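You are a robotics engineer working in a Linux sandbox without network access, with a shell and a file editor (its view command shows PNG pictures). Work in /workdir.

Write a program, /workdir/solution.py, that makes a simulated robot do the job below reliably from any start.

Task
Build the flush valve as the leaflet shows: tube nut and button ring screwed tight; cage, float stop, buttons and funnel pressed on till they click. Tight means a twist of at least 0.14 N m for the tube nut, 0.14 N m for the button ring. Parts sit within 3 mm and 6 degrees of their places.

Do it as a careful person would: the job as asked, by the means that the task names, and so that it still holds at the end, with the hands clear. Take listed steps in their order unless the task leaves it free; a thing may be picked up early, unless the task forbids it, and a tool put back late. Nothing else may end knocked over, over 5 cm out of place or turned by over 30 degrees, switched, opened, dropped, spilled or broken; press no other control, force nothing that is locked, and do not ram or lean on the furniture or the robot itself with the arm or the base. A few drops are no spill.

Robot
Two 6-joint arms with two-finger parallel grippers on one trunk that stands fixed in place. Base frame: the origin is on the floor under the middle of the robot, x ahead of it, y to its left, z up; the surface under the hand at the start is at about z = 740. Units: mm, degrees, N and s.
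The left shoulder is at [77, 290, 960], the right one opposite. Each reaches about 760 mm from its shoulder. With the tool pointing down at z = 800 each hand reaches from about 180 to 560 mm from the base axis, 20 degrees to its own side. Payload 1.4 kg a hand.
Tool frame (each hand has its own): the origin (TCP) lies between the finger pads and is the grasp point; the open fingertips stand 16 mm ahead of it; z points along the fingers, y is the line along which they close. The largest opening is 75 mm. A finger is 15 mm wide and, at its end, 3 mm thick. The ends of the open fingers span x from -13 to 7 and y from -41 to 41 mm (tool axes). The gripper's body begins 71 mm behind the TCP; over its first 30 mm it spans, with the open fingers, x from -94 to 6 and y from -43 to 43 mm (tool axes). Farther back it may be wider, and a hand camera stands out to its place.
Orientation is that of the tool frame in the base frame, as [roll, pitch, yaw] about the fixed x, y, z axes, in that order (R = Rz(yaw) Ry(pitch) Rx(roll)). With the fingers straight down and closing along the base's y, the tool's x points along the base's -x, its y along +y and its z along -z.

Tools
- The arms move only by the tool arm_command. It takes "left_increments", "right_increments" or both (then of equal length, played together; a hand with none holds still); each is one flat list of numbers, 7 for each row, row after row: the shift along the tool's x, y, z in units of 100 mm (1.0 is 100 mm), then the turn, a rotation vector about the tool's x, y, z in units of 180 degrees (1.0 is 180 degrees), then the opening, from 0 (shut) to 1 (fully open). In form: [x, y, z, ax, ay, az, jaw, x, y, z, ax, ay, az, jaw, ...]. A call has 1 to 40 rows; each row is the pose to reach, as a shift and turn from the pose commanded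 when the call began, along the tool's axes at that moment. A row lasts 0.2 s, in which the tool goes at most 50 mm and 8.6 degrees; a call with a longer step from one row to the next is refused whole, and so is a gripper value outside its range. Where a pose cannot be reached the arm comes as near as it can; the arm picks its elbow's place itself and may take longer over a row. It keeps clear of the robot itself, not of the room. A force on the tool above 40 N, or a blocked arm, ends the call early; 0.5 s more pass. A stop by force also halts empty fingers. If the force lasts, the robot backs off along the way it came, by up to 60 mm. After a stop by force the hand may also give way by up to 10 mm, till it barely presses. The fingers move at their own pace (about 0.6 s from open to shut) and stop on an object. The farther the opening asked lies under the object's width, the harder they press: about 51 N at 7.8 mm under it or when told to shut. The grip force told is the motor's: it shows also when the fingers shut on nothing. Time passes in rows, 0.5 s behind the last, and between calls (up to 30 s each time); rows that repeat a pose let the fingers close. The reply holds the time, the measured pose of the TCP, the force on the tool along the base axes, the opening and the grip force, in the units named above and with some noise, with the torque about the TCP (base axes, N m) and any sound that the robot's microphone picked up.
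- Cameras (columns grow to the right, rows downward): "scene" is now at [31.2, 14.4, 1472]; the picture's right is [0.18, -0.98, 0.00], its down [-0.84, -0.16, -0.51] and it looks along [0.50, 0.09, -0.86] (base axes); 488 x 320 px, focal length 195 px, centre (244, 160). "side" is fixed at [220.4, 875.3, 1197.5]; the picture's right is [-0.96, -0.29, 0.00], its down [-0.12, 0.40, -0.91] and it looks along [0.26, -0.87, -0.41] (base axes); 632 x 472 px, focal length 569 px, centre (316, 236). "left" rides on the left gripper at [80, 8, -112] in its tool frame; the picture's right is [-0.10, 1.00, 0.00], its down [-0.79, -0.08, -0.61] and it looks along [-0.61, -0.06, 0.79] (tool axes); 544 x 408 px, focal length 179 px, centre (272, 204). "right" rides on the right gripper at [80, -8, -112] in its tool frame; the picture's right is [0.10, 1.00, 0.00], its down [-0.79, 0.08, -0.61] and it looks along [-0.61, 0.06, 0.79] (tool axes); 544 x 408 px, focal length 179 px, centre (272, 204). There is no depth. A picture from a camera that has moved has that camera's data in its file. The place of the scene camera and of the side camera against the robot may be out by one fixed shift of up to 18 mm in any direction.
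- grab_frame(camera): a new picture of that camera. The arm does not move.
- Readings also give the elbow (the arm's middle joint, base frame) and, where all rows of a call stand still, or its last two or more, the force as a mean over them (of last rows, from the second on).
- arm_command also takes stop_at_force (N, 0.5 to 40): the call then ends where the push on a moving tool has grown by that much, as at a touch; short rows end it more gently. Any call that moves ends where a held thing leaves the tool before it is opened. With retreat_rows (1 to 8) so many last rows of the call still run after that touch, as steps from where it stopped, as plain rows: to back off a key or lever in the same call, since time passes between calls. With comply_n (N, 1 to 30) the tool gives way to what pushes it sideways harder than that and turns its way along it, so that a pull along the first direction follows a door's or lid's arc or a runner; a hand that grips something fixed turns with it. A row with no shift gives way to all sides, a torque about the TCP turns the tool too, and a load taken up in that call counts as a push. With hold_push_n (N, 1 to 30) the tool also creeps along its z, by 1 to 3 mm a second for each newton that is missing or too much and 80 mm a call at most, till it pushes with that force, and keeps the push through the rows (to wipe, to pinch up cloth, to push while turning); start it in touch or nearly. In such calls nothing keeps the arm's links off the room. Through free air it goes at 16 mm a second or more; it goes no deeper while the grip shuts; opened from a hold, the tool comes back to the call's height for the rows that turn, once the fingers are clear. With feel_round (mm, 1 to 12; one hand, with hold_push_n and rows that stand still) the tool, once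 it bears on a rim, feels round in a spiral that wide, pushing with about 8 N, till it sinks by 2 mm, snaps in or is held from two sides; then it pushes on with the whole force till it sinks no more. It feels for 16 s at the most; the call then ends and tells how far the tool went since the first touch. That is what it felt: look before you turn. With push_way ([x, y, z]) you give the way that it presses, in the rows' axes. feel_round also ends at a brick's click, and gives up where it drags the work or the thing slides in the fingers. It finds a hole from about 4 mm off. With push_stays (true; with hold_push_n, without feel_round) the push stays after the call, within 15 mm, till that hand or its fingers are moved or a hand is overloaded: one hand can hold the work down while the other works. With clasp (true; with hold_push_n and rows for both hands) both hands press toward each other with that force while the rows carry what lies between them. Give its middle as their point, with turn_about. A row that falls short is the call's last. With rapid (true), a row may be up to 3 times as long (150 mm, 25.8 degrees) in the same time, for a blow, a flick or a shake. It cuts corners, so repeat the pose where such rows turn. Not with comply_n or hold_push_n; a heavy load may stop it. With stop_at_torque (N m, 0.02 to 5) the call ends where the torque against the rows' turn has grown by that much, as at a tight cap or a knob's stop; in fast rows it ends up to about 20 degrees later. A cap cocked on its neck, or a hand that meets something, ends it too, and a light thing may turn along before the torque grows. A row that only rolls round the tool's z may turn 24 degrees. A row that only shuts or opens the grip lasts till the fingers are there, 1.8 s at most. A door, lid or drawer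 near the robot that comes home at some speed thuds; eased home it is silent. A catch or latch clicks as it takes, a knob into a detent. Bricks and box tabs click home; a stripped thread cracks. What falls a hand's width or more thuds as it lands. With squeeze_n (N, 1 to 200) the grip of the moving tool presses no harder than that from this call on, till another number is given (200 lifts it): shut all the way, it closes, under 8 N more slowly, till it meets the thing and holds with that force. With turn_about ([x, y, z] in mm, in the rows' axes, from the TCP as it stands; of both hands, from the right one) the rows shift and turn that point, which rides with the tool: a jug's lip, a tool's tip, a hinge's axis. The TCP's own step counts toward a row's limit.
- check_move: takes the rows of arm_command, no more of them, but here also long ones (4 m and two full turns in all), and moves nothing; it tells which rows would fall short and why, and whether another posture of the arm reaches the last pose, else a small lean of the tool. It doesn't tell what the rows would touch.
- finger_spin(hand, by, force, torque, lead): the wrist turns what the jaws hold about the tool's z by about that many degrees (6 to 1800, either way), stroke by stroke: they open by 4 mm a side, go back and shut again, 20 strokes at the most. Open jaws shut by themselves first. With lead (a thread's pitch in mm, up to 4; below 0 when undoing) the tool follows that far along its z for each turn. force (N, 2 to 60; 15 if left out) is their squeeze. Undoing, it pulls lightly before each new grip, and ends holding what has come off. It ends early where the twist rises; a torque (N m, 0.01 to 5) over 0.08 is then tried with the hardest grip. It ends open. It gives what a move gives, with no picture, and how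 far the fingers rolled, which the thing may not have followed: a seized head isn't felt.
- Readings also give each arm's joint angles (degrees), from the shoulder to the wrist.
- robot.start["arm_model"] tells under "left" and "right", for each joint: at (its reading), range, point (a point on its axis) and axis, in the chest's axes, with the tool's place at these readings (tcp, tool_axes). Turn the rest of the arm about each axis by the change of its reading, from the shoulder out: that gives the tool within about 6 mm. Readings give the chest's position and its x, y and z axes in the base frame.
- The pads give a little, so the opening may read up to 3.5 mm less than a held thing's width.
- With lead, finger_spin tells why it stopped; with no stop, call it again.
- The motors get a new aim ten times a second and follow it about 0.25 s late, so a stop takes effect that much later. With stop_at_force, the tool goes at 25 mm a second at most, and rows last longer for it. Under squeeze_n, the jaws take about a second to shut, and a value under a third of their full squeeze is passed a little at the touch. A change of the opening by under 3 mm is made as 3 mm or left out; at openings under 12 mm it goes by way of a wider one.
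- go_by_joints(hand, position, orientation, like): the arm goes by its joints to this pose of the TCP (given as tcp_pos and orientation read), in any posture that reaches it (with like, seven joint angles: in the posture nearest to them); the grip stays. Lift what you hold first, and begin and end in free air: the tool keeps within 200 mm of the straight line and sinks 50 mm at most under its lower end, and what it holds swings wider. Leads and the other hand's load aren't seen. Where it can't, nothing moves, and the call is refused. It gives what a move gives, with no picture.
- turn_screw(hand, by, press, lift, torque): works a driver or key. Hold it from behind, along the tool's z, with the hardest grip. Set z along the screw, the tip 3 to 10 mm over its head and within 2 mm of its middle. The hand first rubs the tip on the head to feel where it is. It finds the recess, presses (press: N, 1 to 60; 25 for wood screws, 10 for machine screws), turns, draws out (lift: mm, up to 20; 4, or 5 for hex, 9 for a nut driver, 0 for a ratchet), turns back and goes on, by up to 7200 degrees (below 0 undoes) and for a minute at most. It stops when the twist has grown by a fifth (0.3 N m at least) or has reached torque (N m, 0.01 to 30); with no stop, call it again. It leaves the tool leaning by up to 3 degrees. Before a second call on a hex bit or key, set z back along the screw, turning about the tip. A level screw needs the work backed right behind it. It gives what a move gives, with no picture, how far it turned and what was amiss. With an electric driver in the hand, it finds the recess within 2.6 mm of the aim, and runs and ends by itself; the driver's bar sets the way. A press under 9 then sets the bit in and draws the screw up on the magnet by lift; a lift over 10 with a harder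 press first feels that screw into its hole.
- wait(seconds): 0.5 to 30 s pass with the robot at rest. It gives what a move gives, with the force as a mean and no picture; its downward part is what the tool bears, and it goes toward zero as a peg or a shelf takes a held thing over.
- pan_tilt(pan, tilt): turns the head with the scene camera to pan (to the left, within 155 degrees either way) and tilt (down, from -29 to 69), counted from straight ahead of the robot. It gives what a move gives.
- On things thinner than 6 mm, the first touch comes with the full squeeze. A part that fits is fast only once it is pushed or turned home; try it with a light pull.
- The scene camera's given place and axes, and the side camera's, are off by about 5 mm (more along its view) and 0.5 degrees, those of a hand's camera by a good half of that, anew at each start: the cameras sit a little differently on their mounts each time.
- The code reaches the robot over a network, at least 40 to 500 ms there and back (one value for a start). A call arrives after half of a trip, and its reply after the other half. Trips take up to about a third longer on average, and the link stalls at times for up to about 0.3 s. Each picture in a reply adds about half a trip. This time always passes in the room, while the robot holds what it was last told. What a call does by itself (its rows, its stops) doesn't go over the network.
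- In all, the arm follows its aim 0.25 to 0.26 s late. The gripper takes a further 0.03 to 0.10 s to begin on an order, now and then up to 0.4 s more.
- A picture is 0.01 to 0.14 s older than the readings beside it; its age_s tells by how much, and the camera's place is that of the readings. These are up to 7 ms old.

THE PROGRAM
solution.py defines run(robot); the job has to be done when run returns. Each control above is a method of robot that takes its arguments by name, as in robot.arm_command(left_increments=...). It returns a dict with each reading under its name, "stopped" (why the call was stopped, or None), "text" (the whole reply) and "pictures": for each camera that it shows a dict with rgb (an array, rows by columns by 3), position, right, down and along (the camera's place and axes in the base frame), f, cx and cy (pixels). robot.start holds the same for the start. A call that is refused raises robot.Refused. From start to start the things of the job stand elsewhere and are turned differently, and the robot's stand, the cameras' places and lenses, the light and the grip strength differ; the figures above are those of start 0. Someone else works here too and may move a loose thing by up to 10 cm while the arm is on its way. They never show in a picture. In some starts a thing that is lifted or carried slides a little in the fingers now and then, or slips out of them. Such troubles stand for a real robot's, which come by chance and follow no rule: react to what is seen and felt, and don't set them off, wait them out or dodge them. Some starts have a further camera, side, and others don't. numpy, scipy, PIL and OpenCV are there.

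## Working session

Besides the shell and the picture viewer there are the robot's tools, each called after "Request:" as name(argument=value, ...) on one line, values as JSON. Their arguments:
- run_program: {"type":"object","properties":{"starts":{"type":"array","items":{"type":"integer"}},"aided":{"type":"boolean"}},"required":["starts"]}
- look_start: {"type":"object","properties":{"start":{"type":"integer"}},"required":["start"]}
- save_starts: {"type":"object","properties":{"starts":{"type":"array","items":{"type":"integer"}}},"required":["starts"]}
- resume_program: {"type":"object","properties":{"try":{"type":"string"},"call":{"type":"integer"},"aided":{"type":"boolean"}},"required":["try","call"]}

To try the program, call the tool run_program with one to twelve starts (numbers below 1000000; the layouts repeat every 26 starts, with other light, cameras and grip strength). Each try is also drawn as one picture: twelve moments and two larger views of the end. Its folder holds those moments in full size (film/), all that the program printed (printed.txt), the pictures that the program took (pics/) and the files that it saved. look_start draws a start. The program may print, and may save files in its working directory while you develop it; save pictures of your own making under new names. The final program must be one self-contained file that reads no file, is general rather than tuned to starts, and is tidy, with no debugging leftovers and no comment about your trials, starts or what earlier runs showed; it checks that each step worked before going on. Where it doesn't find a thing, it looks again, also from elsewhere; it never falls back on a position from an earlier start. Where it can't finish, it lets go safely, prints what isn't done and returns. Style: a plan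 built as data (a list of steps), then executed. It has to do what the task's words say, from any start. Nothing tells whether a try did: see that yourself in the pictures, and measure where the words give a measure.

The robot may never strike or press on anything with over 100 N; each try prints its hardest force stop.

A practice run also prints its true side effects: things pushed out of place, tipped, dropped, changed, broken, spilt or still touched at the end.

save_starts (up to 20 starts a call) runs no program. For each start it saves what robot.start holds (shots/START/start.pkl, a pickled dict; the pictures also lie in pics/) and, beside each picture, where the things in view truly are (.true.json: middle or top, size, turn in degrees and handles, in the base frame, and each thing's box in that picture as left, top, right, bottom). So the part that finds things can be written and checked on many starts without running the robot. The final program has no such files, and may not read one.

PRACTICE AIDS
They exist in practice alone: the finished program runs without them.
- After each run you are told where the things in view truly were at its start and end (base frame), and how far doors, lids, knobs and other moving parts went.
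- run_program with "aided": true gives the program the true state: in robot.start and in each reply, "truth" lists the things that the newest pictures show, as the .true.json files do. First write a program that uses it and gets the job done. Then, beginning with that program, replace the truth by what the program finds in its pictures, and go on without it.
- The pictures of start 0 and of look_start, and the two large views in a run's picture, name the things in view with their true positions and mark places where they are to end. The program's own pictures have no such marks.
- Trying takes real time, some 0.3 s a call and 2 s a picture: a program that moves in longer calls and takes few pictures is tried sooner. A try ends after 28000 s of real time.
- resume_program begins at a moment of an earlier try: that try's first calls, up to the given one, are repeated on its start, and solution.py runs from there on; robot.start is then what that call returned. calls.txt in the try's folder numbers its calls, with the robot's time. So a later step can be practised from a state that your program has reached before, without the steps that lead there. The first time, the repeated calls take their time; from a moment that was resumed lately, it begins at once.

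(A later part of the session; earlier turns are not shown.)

```bash
cd /workdir && cat src/h_find.py
```

```text
# ---------------------------------------------------------------- finding things

TABLE_HALF = np.array([357, 710.0])
TABLE_TOP = Solid(box((-357, 357), (-710, 710), (-1, 0)))
WALLS = Solid(box((365, 600), (-1000, 1000), (0, 900)), box((-600, 600), (-1100, -810), (0, 900)))
LEAFLET = Solid(Block([(x + t, y, z) for x, z in ((0, 0), (138, 263)) for y in (-210, 210) for t in (0, 4)]))
LEAFLET_ROOM = Solid(Block([(x, y, z) for x, z in ((-6, 0), (136, 272), (155, 272), (200, 0)) for y in (-222, 222)]))
UNSEEN = Solid(box((150, 900), (-800, 800), (-200, 6)))       # lifted to the height of the parts not yet found
LOOKOUTS = (290, 470, 30, 5), (450, 420, 0, 25), (300, 280, -10, 0), (470, 250, -25, 25), (440, 60, -10, 25), (300, 60, -30, 0)
SPOTS = np.mgrid[200:761:70, -630:631:70, TABLE:TABLE + 1].reshape(3, -1).T
CHANCE, SURE = 0.38, 1.2       # the score that a wrong pose may get; the evidence that settles where a part is


def overhead(picture):
    """The picture as a camera in the same place would take it if it looked straight down, at 4 mm a pixel."""
    eye = picture.stated[:3, 3]
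    v, u = np.mgrid[:330, :560]
    ground = np.dstack([1400.0 - 4 * v, 1120.0 - 4 * u, 0 * u + TABLE])
    return Picture(dict(rgb=picture.sample(picture.rgb, picture.project(carry(inv(picture.stated), ground))),
                        f=(eye[2] - TABLE) / 4, cx=(1122 - eye[1]) / 4, cy=(1402 - eye[0]) / 4, position=eye,
                        right=[0, -1, 0], down=[-1, 0, 0], along=[0, 0, -1]))


def locate(picture, camera, solid, colour, guesses, reach, screens=()):
    """Slides each guessed pose over the table by up to reach pixels; returns pairs of score and pose, best first."""
    found = []
    for T in guesses:
        edges = picture.edges(camera, solid, T, screens)
        if edges:
            (score, offset), = peaks(picture.scores(edges, colour, reach), 1)
            middle = carry(T, edges.points.mean(0))
            moved = picture.on_level(camera, picture.project(carry(inv(camera), middle)) + offset, middle[2])
            found.append((score * min(1, 0.3 + edges.seen), shift(*moved - middle) @ T))
    return sorted(found, key=lambda pair: -pair[0])


def find_furniture(picture):
    """The poses of the table and of the leaflet on it, and the worse of their scores."""
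    top = overhead(picture)

    def best(solid, colour, guesses, reach, yaws):
        score, T = locate(top, top.stated, solid, colour, guesses, reach)[0]
        for _ in range(2):
            score, T = locate(top, top.stated, solid, colour, T @ turn('z', yaws), 8)[0]
        return score, T

    guesses = shift(600, 0, TABLE) @ turn('z', np.arange(-60, 61, 2))
    score, table = best(TABLE_TOP, 'wood', guesses, 65, np.arange(-1, 1.1, 0.5))
    guesses = [table @ shift(x, y) @ turn('z', yaw) for x in (0, 150) for y in range(-450, 451, 150) for yaw in (-8, -3, 3, 8)]
    second, leaflet = best(LEAFLET, 'white', guesses, 35, np.arange(-4, 4.1))
    return table, leaflet, min(score, second)


def bare(picture, camera, screens):
    """Where in the picture the screens leave the nearer part of the table in sight."""
    width, height = picture.extent
    P = picture.on_level(camera, np.mgrid[1.5:width:4, 1.5:height:4].T, TABLE)
    points, eye = P.reshape(-1, 3), camera[:3, 3]
    free = norm(points - eye, axis=1) < 650
    for solid, T in screens:
        free[free] = ~solid.hides(carry(inv(T), points[free]), carry(inv(T), eye))
    return cv2.erode(np.kron(free.reshape(P.shape[:2]), np.ones((4, 4))).astype(np.uint8), np.ones((5, 5))) > 0


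def patches(mask):
    """The pixels of each patch in a mask."""
    count, labels, stats, _ = cv2.connectedComponentsWithStats(
        cv2.morphologyEx(mask.astype(np.uint8), cv2.MORPH_CLOSE, np.ones((3, 3))))
    return [np.argwhere(labels == k)[:, ::-1] for k in range(1, count) if 15 < stats[k, cv2.CC_STAT_AREA] < 25000]


def sightings(picture, camera, name, patch, screens):
    """The poses, for each way of resting, in which a part may explain a patch of its colour."""
    solid = SHAPES[name]

    def silhouette(T):
        return cv2.convexHull(picture.project(carry(inv(camera) @ T, solid.extremes)).astype(np.float32))

    def slide(T, yaws, reach):
        middle = shift(*carry(T, solid.middle))
        guesses = [S for S in middle @ turn('z', yaws) @ inv(middle) @ T if 0.12 < area / cv2.contourArea(silhouette(S)) < 3]
        return locate(picture, camera, solid, COLOUR[name], guesses, reach, screens)

    area = cv2.contourArea(cv2.convexHull(patch.astype(np.int32)))
    for rest in rests(name):
        spot = picture.on_level(camera, patch.mean(0), carry(rest, solid.middle)[2])
        reach = int(0.7 * solid.radius * picture.focal / norm(spot - camera[:3, 3])) + 4
        turned = name in KEYED or lying(rest)
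        found = slide(shift(*spot[:2]) @ rest, np.arange(0, 360, 15) if turned else [0], reach)[:2]
        if turned and found:
            found += slide(found[0][1], [180], reach)
            found = [pair for _, T in found for pair in slide(T, np.arange(-8, 9, 4), 3 + reach // 8)[:1]]
        yield from (T for score, T in found if score > CHANCE)


@dataclass
class Sight:
    """A picture of the table, the camera's pose, and the solids that hide some of it."""
    picture: Picture
    camera: np.ndarray
    screens: list

    def evidence(self, name, T):
        """How much this picture speaks for a part's being at T, or against it."""
        edges = self.picture.edges(self.camera, SHAPES[name], T, self.screens)
        if not edges:
            return 0.0
        score = self.picture.scores(edges, COLOUR[name], 3).max() * (1 if tilt(T) < 20 else 0.92)
        return (score - CHANCE) * edges.seen ** 2 * min(300 / norm((T - self.camera)[:3, 3]), 1.6)


@dataclass
class Lead:
    """A pose that a part may have, and the evidence for it."""
    name: str
    pose: np.ndarray
    weight: float = 0.0

    def weigh(self, sights):
        for sight in sights:
            if self.weight > -0.6:
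                self.weight += sight.evidence(self.name, self.pose)
        return self


def alike(name, A, B):
    """Whether two poses of a part may be two sightings of the same."""
    axis, middle = 0 if name in KEYED else 2, SHAPES[name].middle
    agree = A[:3, axis] @ B[:3, axis]
    return norm(carry(A, middle) - carry(B, middle)) < 45 and (abs(agree) if name in REVERSIBLE else agree) > 0.8


def overlap(name, T, other, S):
    return clearance(SHAPES[name], T[None], [(SHAPES[other], S)])[0] < 0 or (
        norm(carry(T, SHAPES[name].middle)[:2] - carry(S, SHAPES[other].middle)[:2]) < 25)


class Finder(Scene):
    """Finds the parts, and notices when one is no longer where it was."""

    def __init__(self, robot):
        super().__init__(robot)
        self.trust = dict.fromkeys(SHAPES, 0.0)     # how much speaks for each part's being where it is believed to be
        self.album, self.leads = [], []             # the pictures of the search that is under way, and what they suggest
        self.covered = np.zeros(len(SPOTS))         # how well each spot on the table has been searched
        self.unproven = set()                       # knobs that may rest the other way round than believed
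        self.viewpoint = np.zeros(3)

    def bottom(self, name):
        """The lowest of the parts that are put together with this one."""
        while self.belief.parent[name] in SHAPES:
            name = self.belief.parent[name]
        return name

    def family(self, name):
        return [other for other in self.parts() if self.bottom(other) == self.bottom(name)]

    def loose(self, name):
        return name not in self.belief or self.family(name) == [name] and not self.root(name)

    def unsure(self):
        return [name for name in SHAPES if self.trust[name] < SURE and self.loose(name)]

    def lose(self, name):
        """Stops trusting where a part is; the search for it begins there."""
        self.covered = norm(SPOTS[:, :2] - self.belief[name][:2, 3], axis=1) / 100
        self.trust[name] = 0.0

    def dropped(self, name):
        self.lose(name)
        self.belief.forget(name)
        self.unproven |= {name} & set(KNOBS)

    def inside_table(self, points):
        """How far inside the table's edges each point (x, y) is."""
        return (TABLE_HALF - abs((points - self.table[:2, 3]) @ self.table[:2, :2])).min(-1)

    def settle(self, name):
        """Takes in that a part rests on the table."""
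        belief = self.belief
        rest = min(rests(name), key=lambda R: abs(tilt(R) - tilt(belief[name])))
        if lying(rest):
            belief.pin(name, lambda T: T[2, 2:] - rest[2, 2:], [0.002, 0.1])
        else:
            belief.pin(name, lambda T: T[2, [0, 1, 3]] - rest[2, [0, 1, 3]], [0.001, 0.001, 0.1])

    def look(self, hand, *doubts):
        """Loose parts that new viewpoints should show and don't come into doubt."""
        rating, eye = super().look(hand, *doubts), self.belief[hand + ' camera'][:3, 3]
        if norm(eye - self.viewpoint) > 60:
            self.viewpoint = eye
            for name, (edges, share) in rating.items():
                if self.loose(name) and edges.seen > 0.8 and edges.size > 15:
                    self.trust[name] = min(self.trust[name] + share - FAIR, SURE + 1)
        return rating

    def discover(self, picture, hand, names):
        """Searches a picture for these parts, and puts each where all pictures together speak most for it."""
        belief = self.belief
        self.study(picture, hand)
        camera = belief[hand + ' camera']
        placed = {name: belief[name] for name in self.parts() if name not in names}
        sight = Sight(picture, camera, self.arm_solids(hand, self.arms.joints(hand))[:2] + self.other_arm(hand)
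                      + [(LEAFLET, self.leaflet)] + [(SHAPES[name], T) for name, T in placed.items()])
        free, X = bare(picture, camera, sight.screens), carry(inv(camera), SPOTS)
        pixels = picture.project(X)
        self.covered += picture.inside(pixels, 15) * picture.sample(np.float32(free), pixels) * (250 / norm(X, axis=1)) ** 2
        self.album = [sight] + self.album[:15]
        new = [Lead(name, belief[name]) for name in names if name in belief]
        new += [Lead(name, T) for name in names for patch in patches((picture.tint(COLOUR[name]) > 0.5) & free)
                if self.inside_table(picture.on_level(camera, patch.mean(0), TABLE + 10)[:2]) > -25
                for T in sightings(picture, camera, name, patch, sight.screens)]
        self.leads = ([lead.weigh([sight]) for lead in self.leads if lead.name in names and lead.weight > 0]
                      + [lead.weigh(self.album) for lead in new])
        self.leads.sort(key=lambda lead: -lead.weight)
        chosen = {}
        for lead in self.leads:
            name, T = lead.name, lead.pose
            if lead.weight > 0.1 and not any(overlap(name, T, other, S) for other, S in placed.items() if other != name):
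                if name not in chosen:
                    chosen[name], placed[name], self.trust[name] = lead, T, lead.weight
                elif not alike(name, T, placed[name]):
                    self.trust[name] = min(self.trust[name], 4 * (chosen[name].weight - lead.weight))
        for name in names:
            if name in belief and name in chosen and not alike(name, belief[name], placed[name]):
                belief.forget(name)
            if name in chosen and name not in belief:
                belief.put(name, hand + ' camera', inv(camera) @ placed[name], spread(10, 6))
                belief.attach(name, None)
                self.settle(name)
                self.unproven |= {name} & set(KNOBS) if lying(placed[name]) else set()
            self.trust[name] *= name in chosen
        self.study(picture, hand)

    def furnish(self, unseen=()):
        """Sets the fixed obstacles, with a lid over the table as high as the tallest of the unseen parts."""
        heights = [np.ptp(SHAPES[name].corners, axis=0)[[1, 2]].max() + 24 * (not self.loose(name)) for name in unseen]
        self.fixtures = [(UNSEEN, shift(z=TABLE + height)) for height in sorted(heights)[-1:]]
        if self.table is not None:
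            self.fixtures += [(WALLS, self.table), (LEAFLET_ROOM, self.leaflet)]

    def survey(self):
        """Finds the furniture with the head's camera, and takes pictures all over the table with the hands' cameras."""
        self.furnish(SHAPES)
        for hand in SIDE:
            self.park(hand)
        views, tour = [], []
        for pan, down_by in ((0, 58), (12, 52), (-12, 52)):
            self.robot.pan_tilt(pan=pan, tilt=down_by)
            picture = self.frame('scene')
            views.append((*find_furniture(picture), picture))
            if views[-1][2] > 0.5:
                break
        self.table, self.leaflet, _, overview = max(views, key=lambda view: view[2])
        self.furnish(SHAPES)
        for hand, side in SIDE.items():
            for x, y, heading, lean in LOOKOUTS:
                with suppress(NoWay):
                    self.travel(hand, shift(x, y * side, 940) @ down(heading * side, lean))
                    tour.append((hand, self.shoot(hand), self.arms.joints(hand)))
            self.park(hand)
        self.chart(tour, overview)

    def chart(self, tour, overview):
        """Goes through the pictures twice: the bright parts first serve to calibrate the cameras, then all are sought."""
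        belief, now = self.belief, dict(self.belief.joints)
        for names in ([name for name in SHAPES if COLOUR[name] in HUES], SHAPES):
            self.album, self.leads, self.trust = [], [], dict.fromkeys(SHAPES, 0.0)
            for hand, picture, joints in tour:
                belief.read(hand, joints)
                self.calibrate(hand, picture)
                self.discover(picture, hand, [name for name in self.unsure() if name in names])
                belief.read(hand, now[hand])
            belief.put('head', None, overview.stated, spread(14, 1.2))
            solids = {name: (SHAPES[name], COLOUR[name]) for name in self.parts()}
            overview.stated = align(belief, overview, 'head', solids, lambda *_: [])[0]['head']
            self.table, self.leaflet, _ = find_furniture(overview)

    def approach(self, point, merit, distances, but=()):
        """Takes either hand to where it sees a point; returns that hand, or None."""
        for hand in sorted(SIDE, key=lambda hand: norm(point[:2] - shoulder(hand)[:2])):
            for crowded in (True, False):
                if not self.busy(hand) and self.go_and_see(hand, point, merit, distances=distances, but=but):
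                    return hand
                if crowded and norm((self.belief[OTHER[hand]][:3, 3] - point)[:2]) < 250:
                    self.park(OTHER[hand])
        return None

    def overlook(self, point, radius, but):
        """Takes a hand to a view from above, and from a side picked by chance, of all within a radius of the point."""
        side, near = unit(self.random.normal(size=2)), max(160, 4.5 * radius)
        return self.approach(point, lambda way: 0.7 * way[:, :2] @ side - 2 * abs(way[:, 2] - 0.8),
                             near + np.array([0, 50, 110, 180]), but)

    def relocate(self):
        """Finds the valve again after it has been moved."""
        family = self.family('foot')
        self.furnish(family)
        for _ in range(6):
            hand = self.overlook(carry(self.belief['foot'], [0, 0, 50]), 65, family)
            if hand and self.sees(hand, 'foot', 60, range(0, 360, 20)):
                self.trust['foot'] = 2 * SURE
                break
        self.furnish()

    def search(self, *needed):
        """Looks at the parts in doubt from new sides, and over the table for the missing, till all are known."""
        belief, visits = self.belief, dict.fromkeys(SHAPES, 0)
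        if self.trust['foot'] < SURE and not self.loose('foot'):
            self.relocate()
        for _ in range(40):
            unsure = self.unsure()
            wanted = [name for name in unsure if name in needed or visits[name] < 8 or name == 'foot']
            if not wanted:
                break
            self.furnish(unsure)
            name = min(wanted, key=lambda name: visits[name] + 2.5 * (name not in belief))
            visits[name] += 1
            if name in belief and (visits[name] == 1 or self.trust[name] > 0 and visits[name] % 4):
                hand = self.overlook(carry(belief[name], SHAPES[name].middle), SHAPES[name].radius, unsure)
            else:
                spot = SPOTS[(self.covered + 99 * (self.inside_table(SPOTS[:, :2]) < 0)).argmin()]
                self.covered += 0.7 * (norm(SPOTS - spot, axis=1) < 80)
                hand = self.overlook(spot, 50, unsure)
            if hand:
                self.discover(self.shoot(hand), hand, unsure)
            if visits[name] > 5 and self.trust[name] > SURE / 2:
                self.trust[name] = SURE
        self.album, self.leads = [], []
        self.furnish()
        missing = [name for name in ('foot', *needed) if self.trust[name] < SURE / 4 and name in self.unsure()]
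        if missing:
            raise Trouble('cannot find the ' + ' and the '.join(missing))

    def hollowness(self, name, top):
        """How much one end of a knob looks like the one with the bore, or None if it can't be seen."""
        profile, belief = SHAPES[name].pieces[0].profile, self.belief
        bore, (radius, height) = profile[1, 0], profile.max(0)
        outward = belief[name][:3, 2] * (1 if top else -1)
        hand = self.approach(carry(belief[name], [0, 0, height * top]), lambda way: 3 * (way @ outward).clip(None, 0.85),
                             (130, 160, 200), [name])
        if hand and self.sees(hand, name):
            picture, M = self.shoot(hand), inv(belief[hand + ' camera']) @ belief[name]
            if unit(-M[:3, 3]) @ M[:3, 2] * (1 if top else -1) > 0.4:
                a = np.linspace(0, 2 * np.pi, 24, endpoint=False)
                inner, outer = (picture.sample(picture.rgb, picture.project(carry(
                    M, np.c_[r * np.cos(a), r * np.sin(a), 0 * a + height * top]))) for r in (0.45 * bore, (bore + radius) / 2))
                face = np.median(outer, axis=0)
                return np.median(norm(inner - face, axis=1)) / (norm(face) + 30)
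        return None

    def check_ends(self, name):
        """Looks from close by which way round a knob rests; it stays unproven till that was seen with it standing."""
        belief, votes = self.belief, 0.0
        up = belief[name][2, 2]
        for sign in (1, -1):
            value = self.hollowness(name, sign > 0) if sign * up > -0.5 and abs(votes) < 0.2 else None
            votes += 0 if value is None else sign * (0.3 - value)
        if votes < 0:
            middle = shift(*SHAPES[name].middle)
            belief.local[name] = belief[name] @ middle @ turn('x', 180) @ inv(middle)
        if votes and not lying(belief[name]):
            self.unproven.discard(name)

    def likeness(self, rating, name):
        """How well a picture bears out a part and its family."""
        seen = [rating[other] for other in self.family(name) if other in rating]
        return np.average([share for _, share in seen], weights=[edges.weight.sum() for edges, _ in seen]) if seen else 0

    def sees(self, hand, name, mm=30, yaws=(0, -15, 15, -30, 30)):
        """Whether a new picture shows the part within about so many mm and such turns; the belief follows it."""
        picture, belief, base = self.shoot(hand), self.belief, self.bottom(name)
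        best = self.likeness(self.study(picture, hand, (base, spread([4, 4, 0.1], [0.1, 0.1, 6]))), name), belief.copy()
        if best[0] > (FAIR if mm <= 30 else 0.6):
            return True
        before, turned = belief.copy(), base in KEYED or lying(belief[base])
        for yaw in yaws if turned else (0,):
            belief.become(before.copy())
            middle = shift(*carry(belief[base], SHAPES[base].middle))
            belief.local[base] = middle @ turn('z', yaw) @ inv(middle) @ belief[base]
            belief.loosen(base, spread([mm, mm, 0.1], [0.1, 0.1, 8]))
            best = max(best, (self.likeness(self.study(picture, hand), name), belief.copy()), key=lambda pair: pair[0])
        belief.become(best[1] if best[0] > 0.55 else before)
        return best[0] > 0.55
```

```bash
cd /workdir && cat src/e_belief.py src/d_picture.py
```

```text
# ---------------------------------------------------------------- what is known, and how surely

def spread(mm, degrees):
    return np.r_[np.broadcast_to(mm, 3), rad(np.broadcast_to(degrees, 3))]


# An arm's errors: joint offsets, their drift with posture, the joints' give under the hand's weight, the shoulder's pose.
OFFSET, DRIFT, GIVE, BASE = (slice(6 * k, 6 * k + 6) for k in range(4))
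ARM_SPREAD = np.r_[1.2, 1.2, 1.2, 4, 4, 4, 0.15, 0.2, 0.2, 0.3, 0.3, 0.3, 0, 0.3, 0.3, 0.6, 0.6, 0.6, spread(10, 0.6)]
ARM_USUAL = np.r_[np.zeros(12), 0, 0.05, 0.05, 0.4, 0.5, 0, spread(0, [0, -0.7, 0])]
HAND_MASS_CENTRE = np.array([-44, 0, -110.0])


def weight_levers(points, axes, tool):
    return np.cross(axes, carry(tool, HAND_MASS_CENTRE)[..., None, :] - points)[..., 2] / -100


def nudged(T, step):
    """A pose shifted along its parent's axes and turned about them where it stands."""
    return pose(Rotation.from_rotvec(step[3:]).as_matrix() @ T[:3, :3], T[:3, 3] + step[:3])


def own_axes(T):
    """Turns such a step into the pose's own axes."""
    return np.kron(np.eye(2), T[:3, :3].T)


class Belief:
    """An iterated Kalman filter over both arms' errors and a tree of poses: cameras, parts and their parents."""

    def __init__(self, names):
        self.slot, size = {}, 0
        for name in (*SIDE, *names):
            width = len(ARM_SPREAD) if name in SIDE else 6
            self.slot[name], size = slice(size, size + width), size + width
        self.cov = np.zeros((size, size))
        self.errors, self.joints, self.local, self.parent = {}, {}, {}, {}
        for hand in SIDE:
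            self.errors[hand] = ARM_USUAL
            self.cov[self.slot[hand], self.slot[hand]] = np.diag(ARM_SPREAD ** 2)

    def __contains__(self, name):
        return name in self.local

    def read(self, hand, q):
        """Takes new joint readings; the drift fades and is renewed as the joints move."""
        moved = abs(q - self.joints.get(hand, q))
        self.joints[hand] = q
        keep = np.exp(-(moved.sum() / 300 + 0.15 * np.tanh(moved.max() / 2) ** 2))
        rows = np.arange(len(self.cov))[self.slot[hand]][DRIFT]
        self.errors[hand] = np.array(self.errors[hand])
        self.errors[hand][DRIFT] *= keep
        self.cov[rows] *= keep
        self.cov[:, rows] *= keep
        self.cov[rows, rows] += (1 - keep ** 2) * ARM_SPREAD[DRIFT] ** 2

    def base(self, hand):
        return shift(*shoulder(hand)) @ exp(self.errors[hand][BASE]) @ shift(*-shoulder(hand))

    def bend(self, hand, q):
        e = self.errors[hand]
        return e[OFFSET] + e[DRIFT] + e[GIVE] * weight_levers(*joint_screws(hand, q))

    def tool(self, hand, q):
        """Where the tool truly is at these readings."""
        return self.base(hand) @ links(hand, q + self.bend(hand, q))[-1]

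    def reach(self, hand, T):
        """The readings at which the tool truly is at T."""
        q = joints_for(hand, inv(self.base(hand)) @ T)
        return q - self.bend(hand, q - self.errors[hand][OFFSET])

    def frame(self, name):
        """A pose in the base frame, and how its small moves in its own axes hang on the state."""
        if name in SIDE:
            q = self.joints[name]
            points, axes, T = joint_screws(name, q + self.bend(name, q))
            turns = adjoint(inv(T)) @ rad(np.c_[np.cross(points, axes), axes].T)
            J = np.zeros((6, len(self.cov)))
            J[:, self.slot[name]] = np.c_[turns, turns, turns * weight_levers(points, axes, T),
                                          adjoint(inv(T) @ shift(*shoulder(name))) @ own_axes(self.base(name))]
            return self.base(name) @ T, J
        if name is None:
            return np.eye(4), np.zeros((6, len(self.cov)))
        T, J = self.frame(self.parent[name])
        J = adjoint(inv(self.local[name])) @ J
        J[:, self.slot[name]] += own_axes(self.local[name])
        return T @ self.local[name], J

    def __getitem__(self, name):
        if name in SIDE:
            return self.tool(name, self.joints[name])
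        return np.eye(4) if name is None else self[self.parent[name]] @ self.local[name]

    def relative(self, seen_from, name):
        """The pose of name in the frame of an earlier frame() result, with its Jacobian."""
        (C, JC), (T, J) = seen_from, self.frame(name)
        return inv(C) @ T, J - adjoint(inv(T) @ C) @ JC

    def put(self, name, parent, local, sigma, axes=None):
        """Starts afresh with a pose in the parent's frame."""
        self.parent[name], self.local[name] = parent, local
        self.cov[self.slot[name]] = self.cov[:, self.slot[name]] = 0
        self.loosen(name, sigma, axes)

    def loosen(self, name, sigma, axes=None):
        """Allows for an unseen move, given along the axes of a frame that is told in the parent's (default: these)."""
        A = np.eye(6) if axes is None else adjoint(shift(*-self.local[name][:3, 3]) @ axes)
        self.cov[self.slot[name], self.slot[name]] += A * sigma ** 2 @ A.T

    def attach(self, name, parent):
        """Hangs a pose on another parent without changing what is known."""
        local, J = self.relative(self.frame(parent), name)
        J = own_axes(local).T @ J
        self.cov[self.slot[name]] = J @ self.cov
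        self.cov[:, self.slot[name]] = self.cov @ J.T
        self.parent[name], self.local[name] = parent, local

    def pin(self, name, misfit, sigma):
        """Takes in that misfit(pose in the parent's frame) is zero within sigma."""
        local, sigma = self.local[name], np.asarray(sigma, float)
        H = np.zeros((len(sigma), len(self.cov)))
        H[:, self.slot[name]] = np.transpose([misfit(nudged(local, 1e-4 * e)) - misfit(local) for e in np.eye(6)]) / 1e-4
        self.become(self.updated(H / sigma[:, None], -misfit(local) / sigma)[0])

    def become(self, other):
        vars(self).update(vars(other))

    def forget(self, name):
        del self.local[name], self.parent[name]
        self.cov[self.slot[name]] = self.cov[:, self.slot[name]] = 0

    def copy(self):
        twin = copy(self)
        for key in ('cov', 'errors', 'joints', 'local', 'parent'):
            setattr(twin, key, getattr(self, key).copy())
        return twin

    def updated(self, H, z):
        """The belief after measurements z = H dx + unit noise, and the step dx to it."""
        PH = self.cov @ H.T
        K = np.linalg.solve(H @ PH + np.eye(len(z)), PH.T).T
        dx, new = K @ z, self.copy()
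        new.cov = self.cov - K @ PH.T
        new.cov = (new.cov + new.cov.T) / 2
        new.errors = {hand: e + dx[self.slot[hand]] for hand, e in self.errors.items()}
        new.local = {name: nudged(T, dx[self.slot[name]]) for name, T in self.local.items()}
        return new, dx


def edge_evidence(picture, M, edges, targets, weight, scale):
    """Boils the matched edges of one solid down to six rows of unit noise; edges may all seem a little out or aside."""
    miss = ((targets - picture.project(carry(M, edges.points))) * edges.normals).sum(1)
    J = np.c_[picture.gain(M, edges.points, edges.normals), 0.25 * edges.outline, 0.12 * edges.normals]
    weight = weight / (1 + (miss / scale) ** 2)
    weight = weight / (1 + weight.sum() / 80) / 0.35 ** 2
    A, b = J.T * weight @ J, J.T * weight @ miss
    nuisance = A[:6, 6:] @ np.linalg.inv(A[6:, 6:] + np.eye(3))
    power, axes = np.linalg.eigh(A[:6, :6] - nuisance @ A[6:, :6])
    root = np.sqrt(power.clip(1e-6))
    return root[:, None] * axes.T, axes.T @ (b[:6] - nuisance @ b[6:]) / root


def peaks(scores, count):
    """The highest local maxima of a map of shifts, as pairs of score and shift."""
    y, x = np.nonzero(scores >= cv2.dilate(scores, np.ones((5, 5), np.uint8)))
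    return [(scores[y[k], x[k]], np.array([x[k], y[k]]) - len(scores) // 2) for k in np.argsort(-scores[y, x])[:count]]


def consistent_shifts(candidates, cov):
    """The likeliest choice among candidates (index, gain, shift), given the joint covariance of all shifts."""
    best, best_total = {}, 0
    for seed in sorted(candidates, key=lambda c: -c[1])[:6]:
        mean, C, chosen, total, left = np.zeros(len(cov)), cov, {}, 0, [seed]
        while left:
            rated = []
            for k, gain, offset in left:
                at = slice(2 * k, 2 * k + 2)
                miss = offset - mean[at]
                surprise = miss @ np.linalg.solve(C[at, at], miss)
                rated.append((gain - surprise / 2 if surprise < 20 else -1, k, at, miss, offset))
            gain, k, at, miss, offset = max(rated, key=lambda r: r[0])
            if gain <= 0:
                break
            K = C[:, at] @ np.linalg.inv(C[at, at])
            mean, C, chosen[k], total = mean + K @ miss, C - K @ C[at], offset, total + gain
            left = [c for c in candidates if c[0] not in chosen]
        if total > best_total:
            best, best_total = chosen, total
    return best


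def align(prior, picture, camera, solids, screens):
    """Fits the belief to the edges of the solids (name: solid and colour); screens(belief, name) may hide them.

    Returns the new belief and, for each solid in view, its edges and how well the picture bears them out.
    """
    def edges_of(belief, names):
        C = belief[camera]
        found = {name: picture.edges(C, solids[name][0], belief[name], screens(belief, name)) for name in names}
        return {name: edges for name, edges in found.items() if edges and edges.size > 5}

    in_view, eye = edges_of(prior, solids), prior.frame(camera)
    names, rows, slack, candidates = list(in_view), [], [], []
    for k, (name, edges) in enumerate(in_view.items()):
        M, J = prior.relative(eye, name)
        rows.append(picture.gain(M, np.tile(edges.points.mean(0), (2, 1)), np.eye(2)) @ J)
        slack += [1.2 + 0.015 * edges.size] * 2
        reach = int(min(3.5 * np.sqrt(np.diag(rows[k] @ prior.cov @ rows[k].T).max()) + 4, 60))
        candidates += [(k, 25 * (score - 0.2), offset)
                       for score, offset in peaks(picture.scores(edges, solids[name][1], reach), 4) if score > 0.2]
    chosen = {}
    if candidates:
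        H, slack = np.vstack(rows), np.array(slack)
        chosen = consistent_shifts(candidates, H @ prior.cov @ H.T + np.diag(slack ** 2))
    rating = {name: (edges, 0.0) for name, edges in in_view.items()}
    while chosen:
        pick = np.ravel([(2 * k, 2 * k + 1) for k in chosen])
        belief, dx = prior.updated(H[pick] / slack[pick, None], np.ravel(list(chosen.values())) / slack[pick])
        doubt = belief.cov
        for shrink in (1.0, 0.5, 0.0):
            matched, eye = {}, belief.frame(camera)
            for name, edges in edges_of(belief, [names[k] for k in chosen]).items():
                M, J = belief.relative(eye, name)
                G = picture.gain(M, edges.points, edges.normals)
                sigma = np.hypot(0.8, shrink * np.sqrt((G @ (J @ doubt @ J.T) * G).sum(1)))
                offset, strength = picture.match(edges, sigma)
                weight = edges.weight / edges.length.clip(2) * strength / (strength + 15)
                weight *= 0.4 if solids[name][1] == 'chrome' else 1
                matched[name] = edges, edges.pixels + offset[:, None] * edges.normals, weight, 0.6 * sigma
            for _ in range(2 * bool(matched)):
                eye, blocks = belief.frame(camera), []
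                for name, evidence in matched.items():
                    M, J = belief.relative(eye, name)
                    A, z = edge_evidence(picture, M, *evidence)
                    blocks.append(np.c_[A @ J, z + A @ J @ dx])
                blocks = np.vstack(blocks)
                belief, dx = prior.updated(blocks[:, :-1], blocks[:, -1])
        for name, edges in edges_of(belief, matched).items():
            shape, colour = picture.agreement(edges, solids[name][1])
            rating[name] = edges, shape * min(1, 0.6 + colour)
        good = {k: offset for k, offset in chosen.items() if rating[names[k]][1] > FAIR}
        if len(good) == len(chosen):
            return belief, rating
        chosen = good
    return prior, rating


FAIR = 0.35


# ---------------------------------------------------------------- pictures

HUES = {'red': (2, 12, 0.5), 'orange': (23, 11, 0.66), 'yellow': (48, 13, 0.62), 'green': (125, 40, 0.35),
        'blue': (220, 25, 0.5)}
WOOD = np.array([1.0, 0.83, 0.58])


def ramp(x, zero, one):
    return np.clip((x - zero) / (one - zero), 0, 1)


@dataclass
class Edges:
    """The visible edges of a solid: points in its own frame, pixels, outward normals and lengths in the picture."""
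    points: np.ndarray
    pixels: np.ndarray
    normals: np.ndarray
    length: np.ndarray
    outline: np.ndarray
    seen: float

    @property
    def size(self):
        return np.ptp(self.pixels, axis=0).max()

    @property
    def weight(self):
        return self.length * np.where(self.outline, 1, 0.5)


class Picture:
    def __init__(self, shot):
        self.focal, self.centre = shot['f'], np.array([shot['cx'], shot['cy']]) - 0.5
        self.rgb = shot['rgb'].astype(np.float32)
        self.extent = np.array(self.rgb.shape[1::-1])
        axes = Rotation.from_matrix(np.array([shot['right'], shot['down'], shot['along']]).T)
        self.stated = pose(axes.as_matrix(), shot['position'])
        self.tints = {}

    def project(self, X):
        return X[..., :2] / X[..., 2:].clip(1) * self.focal + self.centre

    def on_level(self, camera, pixels, z):
        """Where the rays through the pixels come down to the height z."""
        flat = (np.asarray(pixels) - self.centre) / self.focal
        ray = flat @ camera[:3, :2].T + camera[:3, 2]
        return camera[:3, 3] + ray * (z - camera[2, 3]) / ray[..., 2:].clip(None, -0.01)

    def inside(self, pixels, border=3):
        return ((pixels > border) & (pixels < self.extent - 1 - border)).all(-1)

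    @staticmethod
    def sample(image, pixels, how=cv2.INTER_LINEAR):
        grid = pixels.astype(np.float32).reshape(len(pixels), -1, 2)
        values = cv2.remap(image, grid, None, how, borderMode=cv2.BORDER_REPLICATE)
        return values.reshape(pixels.shape[:-1] + image.shape[2:])

    @cached_property
    def smooth(self):
        return cv2.GaussianBlur(self.rgb, (0, 0), 0.7)

    @cached_property
    def grain(self):
        """The direction of the edge at each pixel as a doubled angle, of length 1 where the edge is clear."""
        gx, gy = (cv2.Sobel(self.smooth, -1, *order, scale=1 / 8) for order in ((1, 0), (0, 1)))
        xx, yy, xy = (cv2.transform(a * b, np.ones((1, 3))) for a, b in ((gx, gx), (gy, gy), (gx, gy)))
        return np.dstack([xx - yy, 2 * xy]) / (xx + yy + 25)[..., None]

    @cached_property
    def hsv(self):
        """Hue, saturation and value, with the colour cast taken out by the look of the table."""
        h, s, v = cv2.split(cv2.cvtColor(self.smooth[::4, ::4] / 255, cv2.COLOR_RGB2HSV))
        x, y, _ = self.on_level(self.stated, np.mgrid[:self.extent[0]:4, :self.extent[1]:4].T, TABLE).transpose(2, 0, 1)
        wood = (abs(h - 40) < 25) & (s > 0.14) & (s < 0.65) & (v > 0.22) & (v < 0.97) & (abs(x - 450) < 180) & (abs(y) < 600)
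        table = np.median(self.smooth[::4, ::4][wood], axis=0) if wood.mean() > 0.01 else 170 * WOOD
        return cv2.split(cv2.cvtColor(self.smooth * np.float32(WOOD / table), cv2.COLOR_RGB2HSV))

    @cached_property
    def oddness(self):
        """How unlike the table round it each pixel is, from 0 to 1."""
        small = self.smooth[::4, ::4].astype(np.uint8)
        around = cv2.resize(cv2.medianBlur(small, 13), tuple(self.extent)).astype(np.float32)
        ratio = cv2.log((self.smooth + 10) / (around + 10))
        hue = cv2.magnitude(ratio[..., 0] - ratio[..., 1], ratio[..., 2] - ratio[..., 1])
        light = ratio[..., 1] - cv2.GaussianBlur(ratio[..., 1], (0, 0), 3)
        return np.maximum(ramp(hue, 0.05, 0.14), ramp(abs(light), 0.06, 0.2))

    def tint(self, colour):
        """How well each pixel fits a colour, from 0 to 1."""
        if colour not in self.tints:
            h, s, v = self.hsv
            if colour in HUES:
                hue, width, vivid = HUES[colour]
                fit = ramp(abs(wrap(h - hue)), width + 3, width - 3) * ramp(s, vivid - 0.06, vivid + 0.06)
                fit *= ramp(v, 0.1, 0.2)
            elif colour in ('black', 'dark'):
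                fit = ramp(v, 0.45, 0.25) if colour == 'black' else ramp(v, 0.8, 0.55)
            elif colour == 'white':
                fit = ramp(s, 0.32, 0.2) * ramp(v, 0.45, 0.7)
            elif colour == 'grey':
                fit = np.maximum(ramp(s, 0.3, 0.18), (abs(h - 215) < 40) & (s < 0.45)) * ramp(v, 0.12, 0.22)
            elif colour == 'wood':
                fit = ramp(abs(h - 36), 18, 12) * ramp(s, 0.24, 0.34) * ramp(s, 0.68, 0.6)
            else:
                fit = self.oddness * (1 - cv2.dilate(np.max([self.tint(hue) for hue in HUES], axis=0), np.ones((3, 3))))
            self.tints[colour] = fit.astype(np.float32)
        return self.tints[colour]

    def edges(self, camera, solid, T, screens=()):
        """The edges of a solid at T that it doesn't hide itself and that are clear of the screens (solids with poses)."""
        M, eye = inv(camera) @ T, carry(inv(T), camera[:3, 3])
        points, tangents, outward, length, outline = solid.edges(eye)
        X = carry(M, points)
        pixels = self.project(X)
        lifted = points + 0.1 * outward + unit(eye - points)
        free = ~solid.hides(lifted, eye)
        keep = free & (X[:, 2] > 20) & self.inside(pixels)
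        along, out = (100 * (self.project(X + 0.01 * v @ M[:3, :3].T) - pixels) for v in (tangents, outward))
        normals = unit(along)[:, ::-1] * [1, -1]
        normals *= np.where((normals * out).sum(1) < 0, -1, 1)[:, None]
        beside = 2.5 * X[:, 2:] / self.focal * normals @ M[:2, :3]
        probes = (lifted + 2 * unit(eye - points))[:, None] + np.stack([beside, -beside], 1)
        for screen, S in screens:
            if keep.any():
                hidden = screen.hides(carry(inv(S) @ T, probes[keep].reshape(-1, 3)), carry(inv(S), camera[:3, 3]))
                keep[keep] = ~hidden.reshape(-1, 2).any(1)
        if keep.sum() < 10:
            return None
        return Edges(points[keep], pixels[keep], normals[keep], (length * norm(along, axis=1))[keep], outline[keep],
                     length[keep].sum() / length[free].sum())

    def scores(self, edges, colour, reach):
        """How well the edges and the colour within them fit at each shift of up to reach pixels."""
        low, high = np.floor(edges.pixels.min(0)).astype(int) - 4, np.ceil(edges.pixels.max(0)).astype(int) + 5
        width, height = high - low
        (nx, ny), weight = edges.normals.T, edges.weight / edges.weight.sum()
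        rim = weight * edges.outline / max(weight @ edges.outline, 1e-6) * 0.6

        def splat(pixels, values):
            corner, image = np.floor(pixels).astype(int), 0
            for step in ((0, 0), (0, 1), (1, 0), (1, 1)):
                x, y = (corner + step - low).T
                image += np.bincount(y * width + x, values * (1 - abs(pixels - corner - step)).prod(1), width * height)
            return image.reshape(height, width)

        def window(image):
            return cv2.warpAffine(image, np.float32([[1, 0, reach - low[0]], [0, 1, reach - low[1]]]),
                                  (width + 2 * reach, height + 2 * reach), flags=cv2.INTER_NEAREST)

        kernel = np.dstack([splat(edges.pixels, weight * (nx * nx - ny * ny)), splat(edges.pixels, weight * 2 * nx * ny),
                            splat(edges.pixels - 1.3 * edges.normals, rim) - splat(edges.pixels + 2 * edges.normals, rim)])
        return cv2.matchTemplate(np.dstack([window(self.grain), window(self.tint(colour))]),
                                 kernel.astype(np.float32), cv2.TM_CCORR)

    def match(self, edges, spread):
        """For each edge point, how far out the likeliest step in colour lies, and how strong it is."""
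        reach = np.ceil(min(2.5 * np.max(spread), 9)) + 1
        steps = np.arange(-reach, reach + 0.1, 0.5)
        line = edges.pixels[:, None] + edges.normals[:, None] * steps[:, None]
        aside = (edges.normals[:, ::-1] * [1, -1])[:, None]
        values = sum(self.sample(self.rgb, line + k * aside, cv2.INTER_CUBIC) for k in (-0.8, 0, 0.8)) / 3
        slope, steps = norm(values[:, 2:] - values[:, :-2], axis=2), steps[2:-2]
        before, here, after = slope[:, :-2], slope[:, 1:-1], slope[:, 2:]
        merit = ((here >= before) & (here > after) & (here > 5)) * np.sqrt(here)
        merit = merit * np.exp(-0.5 * (steps / np.reshape(spread, (-1, 1))) ** 2)
        best = np.arange(len(merit)), merit.argmax(1)
        a, b, c = before[best], here[best], after[best]
        found = merit[best] > 0
        return found * (steps[best[1]] + 0.25 * (a - c) / np.minimum(a - 2 * b + c, -1e-6)), found * b

    def gain(self, M, points, normals):
        """Pixels along the normals for each small move of the solid, which stands at M before the camera."""
        X = carry(M, points)
        g = np.c_[normals, -(normals * X[:, :2]).sum(1) / X[:, 2]] * self.focal / X[:, 2:] @ M[:3, :3]
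        return np.c_[g, np.cross(points, g)]

    def agreement(self, edges, colour):
        """The share of the edges that the picture bears out, and the share of the inside that has the colour."""
        offset, strength = self.match(edges, 1.0)
        (nx, ny), grain = edges.normals.T, self.sample(self.grain, edges.pixels)
        aligned = grain[:, 0] * (nx * nx - ny * ny) + grain[:, 1] * 2 * nx * ny > 0.5 * norm(grain, axis=1)
        hit = (strength > 0) * aligned * ramp(abs(offset), 1.3, 0.5)
        inside = self.sample(self.tint(colour), edges.pixels - 1.3 * edges.normals)
        return (np.average(hit, weights=edges.weight),
                np.average(inside, weights=edges.length * (edges.outline + 1e-3)))
```

```bash
cd /workdir && cat harness.py exp_full.py exp_all.py fk.sh lg2.sh ed.py; wc -l tfake.py fake.py 2>/dev/null
```

```text
"""dev harness: logging, overlays, checkpoints"""
from dv import *
import traceback,functools,tab
KNOWN=tuple([h+'_'+k+':' for h in SIDE for k in 'tcp_pos,orientation,contact_force,mean force,ft_torque,opening,gripper_force,joint angles,elbow'.split(',')]+['time_s','chest ','head pan','stops so far'])
class Logged:
    def __init__(s,robot,n=0): s.r=robot; s.n=n; s.start=robot.start; s.Refused=robot.Refused; s.t=0; s.truth={}; s.last=robot.start
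    def __getattr__(s,k):
        if k.startswith('__') or k=='r': raise AttributeError(k)
        f=getattr(s.r,k)
        def g(**a):
            s.n+=1; r=f(**a); s.t=r.get('time_s',s.t); s.last=r
            if r.get('truth'): s.truth={NAME.get(t['name'],t['name']):t for t in r['truth']}
            extra=[l for l in r['text'].split('\n') if l.strip() and not l.startswith(KNOWN) and 'joints allow' not in l and l!=r['stopped']]
            if k!='grab_frame':
                h='left' if 'left_increments' in a or a.get('hand')=='left' else 'right'
                o={x:y for x,y in a.items() if 'incr' not in x}
                P('    #%d %s %s rows %d'%(s.n,k[:3],h[0],len(a.get(h+'_increments',[]))//7),o or '',ns(r.get(h+'_tcp_pos'),1),'F',ns(r.get(h+'_mean force') or r.get(h+'_contact_force'),0),'M',ns(r.get(h+'_ft_torque'),2),'jaw',r.get(h+'_opening'),ns([r.get(h+'_gripper_force')],0),r['stopped'] or '',' | '.join(extra)[:250])
            return r
        return g
LOG=[None,None]
def ns(v,d): return ' '.join('%.*f'%(d,x) for x in v)
def P(*a):
    if LOG[0] is None: LOG[0]=open('log.txt','w')
    print('%6.1f'%(LOG[1].t if LOG[1] else 0),*a,file=LOG[0],flush=True)
def short(v):
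    if isinstance(v,np.ndarray) and v.shape==(4,4): return 'T(%.0f,%.0f,%.0f;yaw %.0f tilt %.0f)'%(*v[:3,3],bearing(v[:2,0]),tilt(v))
    if isinstance(v,np.ndarray) and v.ndim==1 and len(v)>3: return '[%.0f..%.0f]'%(v[0],v[-1])
    if isinstance(v,Fit): return v.part
    if isinstance(v,Grasp): return 'G(h%g l%g)'%(v.height,v.lean)
    if isinstance(v,(tuple,list)): return '('+','.join(short(x) for x in v)[:150]+')'
    if callable(v) or isinstance(v,dict): return '.'
    if isinstance(v,float): return '%.2f'%v
    return str(v)
def traced(cls,names):
    for n in names:
        if not hasattr(cls,n): continue
        def mk(n,f):
            @functools.wraps(f)
            def g(self,*a,**k):
                t=time.process_time(); P('>',n,*map(short,a)); r=f(self,*a,**k)
                if r is not None or time.process_time()-t>3: P('<',n,short(r),'cpu %.1f'%(time.process_time()-t))
                return r
            return g
        setattr(cls,n,mk(n,getattr(cls,n)))
TOP=[c for c in vars(core).values() if isinstance(c,type) and issubclass(c,Scene)][-1]
class Dev(TOP):
    focus=None
    def study(self,picture,hand,*doubts):
        t=time.process_time(); before=self.belief.copy(); R=super().study(picture,hand,*doubts); B=self.belief; n=self.robot.n
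        os.makedirs('ov',exist_ok=True)
        P('  look',hand[0],'#%d'%n,' '.join('%s%s:%d'%(k[:2],k[-2:],100*q) for k,(e,q) in R.items()),'cpu %.1f'%(time.process_time()-t))
        f=doubts[0][0] if doubts else None
        f=self.focus.part if self.focus and (f=='foot' or f is None) else f
        if f in B:
            extra=''
            if self.focus and self.focus.part==f and norm(self.offset(self.focus)[:2,3])<15:
                O=self.offset(self.focus); extra='seat off %s tilt %s'%(O[:3,3].round(2),deg(O[:2,2]).round(1))
            if B.parent[f] in SIDE: extra+=' in hand %s'%B.local[f][:3,3].round(1)
            P('      ',f,short(B[f]),'moved',(B[f]-before[f])[:3,3].round(1) if f in before else '',extra,'| foot',short(B['foot']) if 'foot' in B else '')
        pickle.dump(dict(shot=dict(f=picture.focal,cx=picture.centre[0]+.5,cy=picture.centre[1]+.5,rgb=picture.rgb.astype(np.uint8),right=picture.stated[:3,0],down=picture.stated[:3,1],along=picture.stated[:3,2],position=picture.stated[:3,3]),
            hand=hand,focus=f,before=small(before),after=small(B,0),doubts=doubts,openings={h:self.arms.opening(h) for h in SIDE},truth=self.robot.truth,rating={k:q for k,(e,q) in R.items()}),open('ov/%04d.pkl'%n,'wb'))
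        return R
    def route(self,hand,goal):
        t=time.process_time(); r=super().route(hand,goal)
        if r is None: P('NOROUTE',hand,'start',why(self,hand,self.arms.joints(hand)),'goal',goal.round(),why(self,hand,goal))
        elif time.process_time()-t>2: P('slow route %.1f'%(time.process_time()-t),len(r))
        return r
    def save(self,tag):
        d={k:v for k,v in vars(self).items() if k not in('robot','arms')}; a={k:v for k,v in vars(self.arms).items() if k!='robot'}; a['reply']={k:v for k,v in a['reply'].items() if k!='pictures'}
        pickle.dump((d,a,self.robot.n),open('ck_%s.pkl'%tag.replace(' ','_'),'wb')); P('== checkpoint',tag,'call',self.robot.n)
def small(B,cov=1):
    B=B.copy(); B.cov=B.cov if cov else None; return B
traced(Dev,'relocate hover mount twist hollowness check_ends free_hands attempt prepare lose lower put_aside fetch next_move pick put_down move travel watch bring_on press leave screw stroke choose_site close_on park survey search seize hold_foot regrip clear_away recover'.split())
def begin(robot,ck=None):
    if ck:
        d,a,n=pickle.load(open(ck,'rb')); R=Logged(robot,n); LOG[1]=R; S=Dev.__new__(Dev); vars(S).update(d); S.robot=R; S.arms=Arms.__new__(Arms); vars(S.arms).update(a); S.arms.robot=R; return S
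    R=Logged(robot); LOG[1]=R; return Dev(R)
def number(): return int(os.getcwd().split('start')[-1])
def quick_start(S,start):
    B=S.belief
    for n,t in tab.truth(start).items():
        if n in NAME: B.put(NAME[n],None,truepose(t),spread([1,1,.1],[.1,.1,1]) if t['tilt']<45 else spread([1,1,.5],[2,2,2]))
    for h in SIDE: P('cal',S.calibrate(h,Picture(S.robot.start['pictures'][h])))
    for h in SIDE: S.travel(h,PARK[h])
    S.robot.pan_tilt(pan=0,tilt=58)
    S.table,S.leaflet,sc=find_furniture(S.frame('scene')); S.furnish()
    for n in SHAPES: S.trust[n]=SURE+.9
    for h in SIDE:
        s=SIDE[h]
        for x,y,z,hd,ln in [(300,280,940,-10,0),(400,60,940,-10,25)]:
            S.travel(h,shift(x,y*s,z)@down(hd*s,ln)); pic=S.shoot(h); P('cal',S.calibrate(h,pic),B.local[h+' camera'][:3,3]); S.study(pic,h)
        S.park(h)
def why(S,hand,q):
    """gap per solid/obstacle"""
    q=np.atleast_2d(q); names=['tips','body','cam']+[n for n in S.parts() if S.root(n)==hand]+['upper','fore','wrist']
    obs=list(zip(['wall','leaflet']+[n for n in S.parts() if not S.root(n)],S.standing()))+[('trunk',(TRUNK,np.eye(4)))]+[('other%d'%k,o) for k,o in enumerate(S.other_arm(hand))]
    out=[]
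    for n,(s,T) in zip(names,S.arm_solids(hand,q)):
        for m,o in obs:
            if m=='trunk' and n in('upper','fore','wrist'): continue
            g=clearance(s,T,[o]).min()
            if g<19: out.append('%s-%s %.0f'%(n,m,g))
        if headroom(s,T).min()<19: out.append('%s-table %.0f'%(n,headroom(s,T).min()))
    return out
def report(S,start):
    B=S.belief; tr={NAME[n]:t for n,t in tab.truth(start).items() if n in NAME}
    A=np.array([carry(B[n],SHAPES[n].middle)[:2] for n in S.parts()]); Q=np.array([tr[n]['centre'][:2] for n in S.parts()])
    M=cv2.estimateAffinePartial2D(A,Q,method=cv2.LMEDS)[0]; E=norm(A@M[:,:2].T+M[:,2]-Q,axis=1); out=[]
    for n,e in zip(S.parts(),E):
        k=0 if n in KEYED else 2; a=truepose(tr[n])[:3,k]@B[n][:3,k]; a=deg(np.arccos(np.clip(abs(a) if n in REVERSIBLE and n not in KNOBS else a,-1,1)))
        if e>5 or a>12: out.append((n,int(e),int(a)))
    lf=tab.truth(start).get('leaflet'); L=M[:,:2]@carry(S.leaflet,LEAFLET.middle)[:2]+M[:,2]
    return 'WRONG %s missing %s yaw %.1f err %.1f leaflet %s'%(out,[n for n in SHAPES if n not in B],bearing(M[:,0]),E.mean(),(L-lf['centre'][:2]).round() if lf else '')
import builtins
core.print=lambda *a: (P('PRINT',*a),builtins.print('%.0f'%LOG[1].t,*a))
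_disc=Dev.discover
def disc(self,*a):
    _disc(self,*a); P('  unsure',' '.join('%s:%.1f%s'%(n,self.trust[n],'' if n in self.belief else 'X') for n in self.unsure() if n in a[2]))
Dev.discover=disc
_chart=Dev.chart
def chart(self,tour,overview):
    pickle.dump((tour,overview,self.table,self.leaflet,dict(self.belief.joints),self.mounts),open('tour.pkl','wb')); _chart(self,tour,overview)
    P('RESULT',report(self,number()%26))
Dev.chart=chart
_ff=core.find_furniture
def ff(p): r=_ff(p); P('furniture',short(r)); return r
core.find_furniture=ff
def rest(S,first=0,prepare=False,last=13):
    undone,fit=list(PLAN[first:last]),None
    if not prepare or S.attempt(S.prepare):
        if prepare: S.save('foot')
        for fit in PLAN[first:last]:
            S.focus=fit; ok=S.attempt(S.mount,fit); S.save(fit.part)
            if ok: undone.remove(fit)
            elif S.belief.parent.get(fit.part)!=fit.base: break
    S.withdraw(fit); core.print('UNDONE',[f.part for f in undone],'calls',S.robot.n,'cpu %.0f'%time.process_time())
import sys; sys.path.insert(0,'/workdir')
from harness import *
def run(robot):
    S=begin(robot)
    try:
        if S.attempt(S.survey): S.save('survey'); rest(S,0,True)
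    except Exception: S.save('fail'); P(traceback.format_exc()); print(traceback.format_exc()[-200:])
import sys; sys.path.insert(0,'/workdir')
from harness import *
N=13
def run(robot):
    S=begin(robot); B=S.belief
    try:
        quick_start(S,number()%26)
        rest(S,0,True)
    except Exception: S.save('fail'); P(traceback.format_exc()); print(traceback.format_exc()[-200:])
#!/bin/bash
# fake runs over layouts
python3 -c "import dv"
printf '%s\n' "$@" | xargs -P2 -I{} sh -c 'python3 tfake.py {} >/dev/null 2>&1'
for s in "$@"; do echo "== $s $(grep -E '< choose_site' /tmp/fk/x_start$s/log.txt | cut -c22-38) $(grep -E '< next_move|> mount|> move|Error|Trouble:|NoWay:|< watch \(\)|STROKE' /tmp/fk/x_start$s/log.txt | sed -E 's/^ *[0-9.]+ //; s/> (mount|move) ([a-z]+ ?[a-z]*).*/|\2/; s/< next_move \((.)[a-z]+,G\(h[0-9.]+ l([-0-9]+)\),[-0-9.]+,(.).*/\1\2\3/; s/N$//; s/np.float64//g; s/< watch.*/NW/' | tr '\n' ' ')"; done
#!/bin/bash
# lg2.sh run t0 t1 [keep-regex for ratings] : compact log by sim time
awk -v a=$2 -v b=$3 '$1>=a && $1<=b' runs/$1/log.txt | python3 -c "
import sys,re
keep=re.compile('${4:-foot}')
out=[]
for l in sys.stdin:
    l=re.sub(r' +',' ',l.strip()); t,_,l=l.partition(' ')
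    if re.match(r'[<>] (fetch|next_move [a-z ]+\(\(|travel|close_on|bring_on|hover|pick|free_hands|search|attempt|mount .*\(|leave|watch .*T)',l): continue
    if l.startswith('look'):
        w=l.split(); out.append('  L'+w[1]+w[2]+' '+' '.join(x for x in w[3:-2] if keep.match(x))); continue
    if ' moved ' in l:
        l=re.sub(r'\| foot.*|^.* moved|in hand.*','',l); out[-1]+=' mv'+re.sub(r'(\.\d)\d+',r'\1',l).replace('[ ','[').replace(' ]',']').replace('seat ',''); continue
    l=re.sub(r' arm | rows ',' ',l); l=re.sub(r' cpu.*|(left|right) hand out of reach.*',lambda m:' OOR' if 'reach' in m[0] else '',l); l=re.sub(r'M \S+ \S+ (\S+)',r'M\1',l); l=re.sub(r'stopped in row (\d+).*',r'STOP\1',l).replace('squeeze_n','sq').replace(\"'\",'')
    out.append(l[:130])
print('\n'.join(out))
"
def sub(p,a,b,c=1):
    p='/workdir/src/'+p; s=open(p).read(); assert s.count(a)>=1,(p,a); open(p,'w').write(s.replace(a,b) if c==0 else s.replace(a,b,c))
def cut(p,a,b,new):
    p='/workdir/src/'+p; s=open(p).read(); i=s.index(a); j=s.index(b,i) if b else len(s); open(p,'w').write(s[:i]+new+s[j:])
  31 tfake.py
  17 fake.py
  48 total
```

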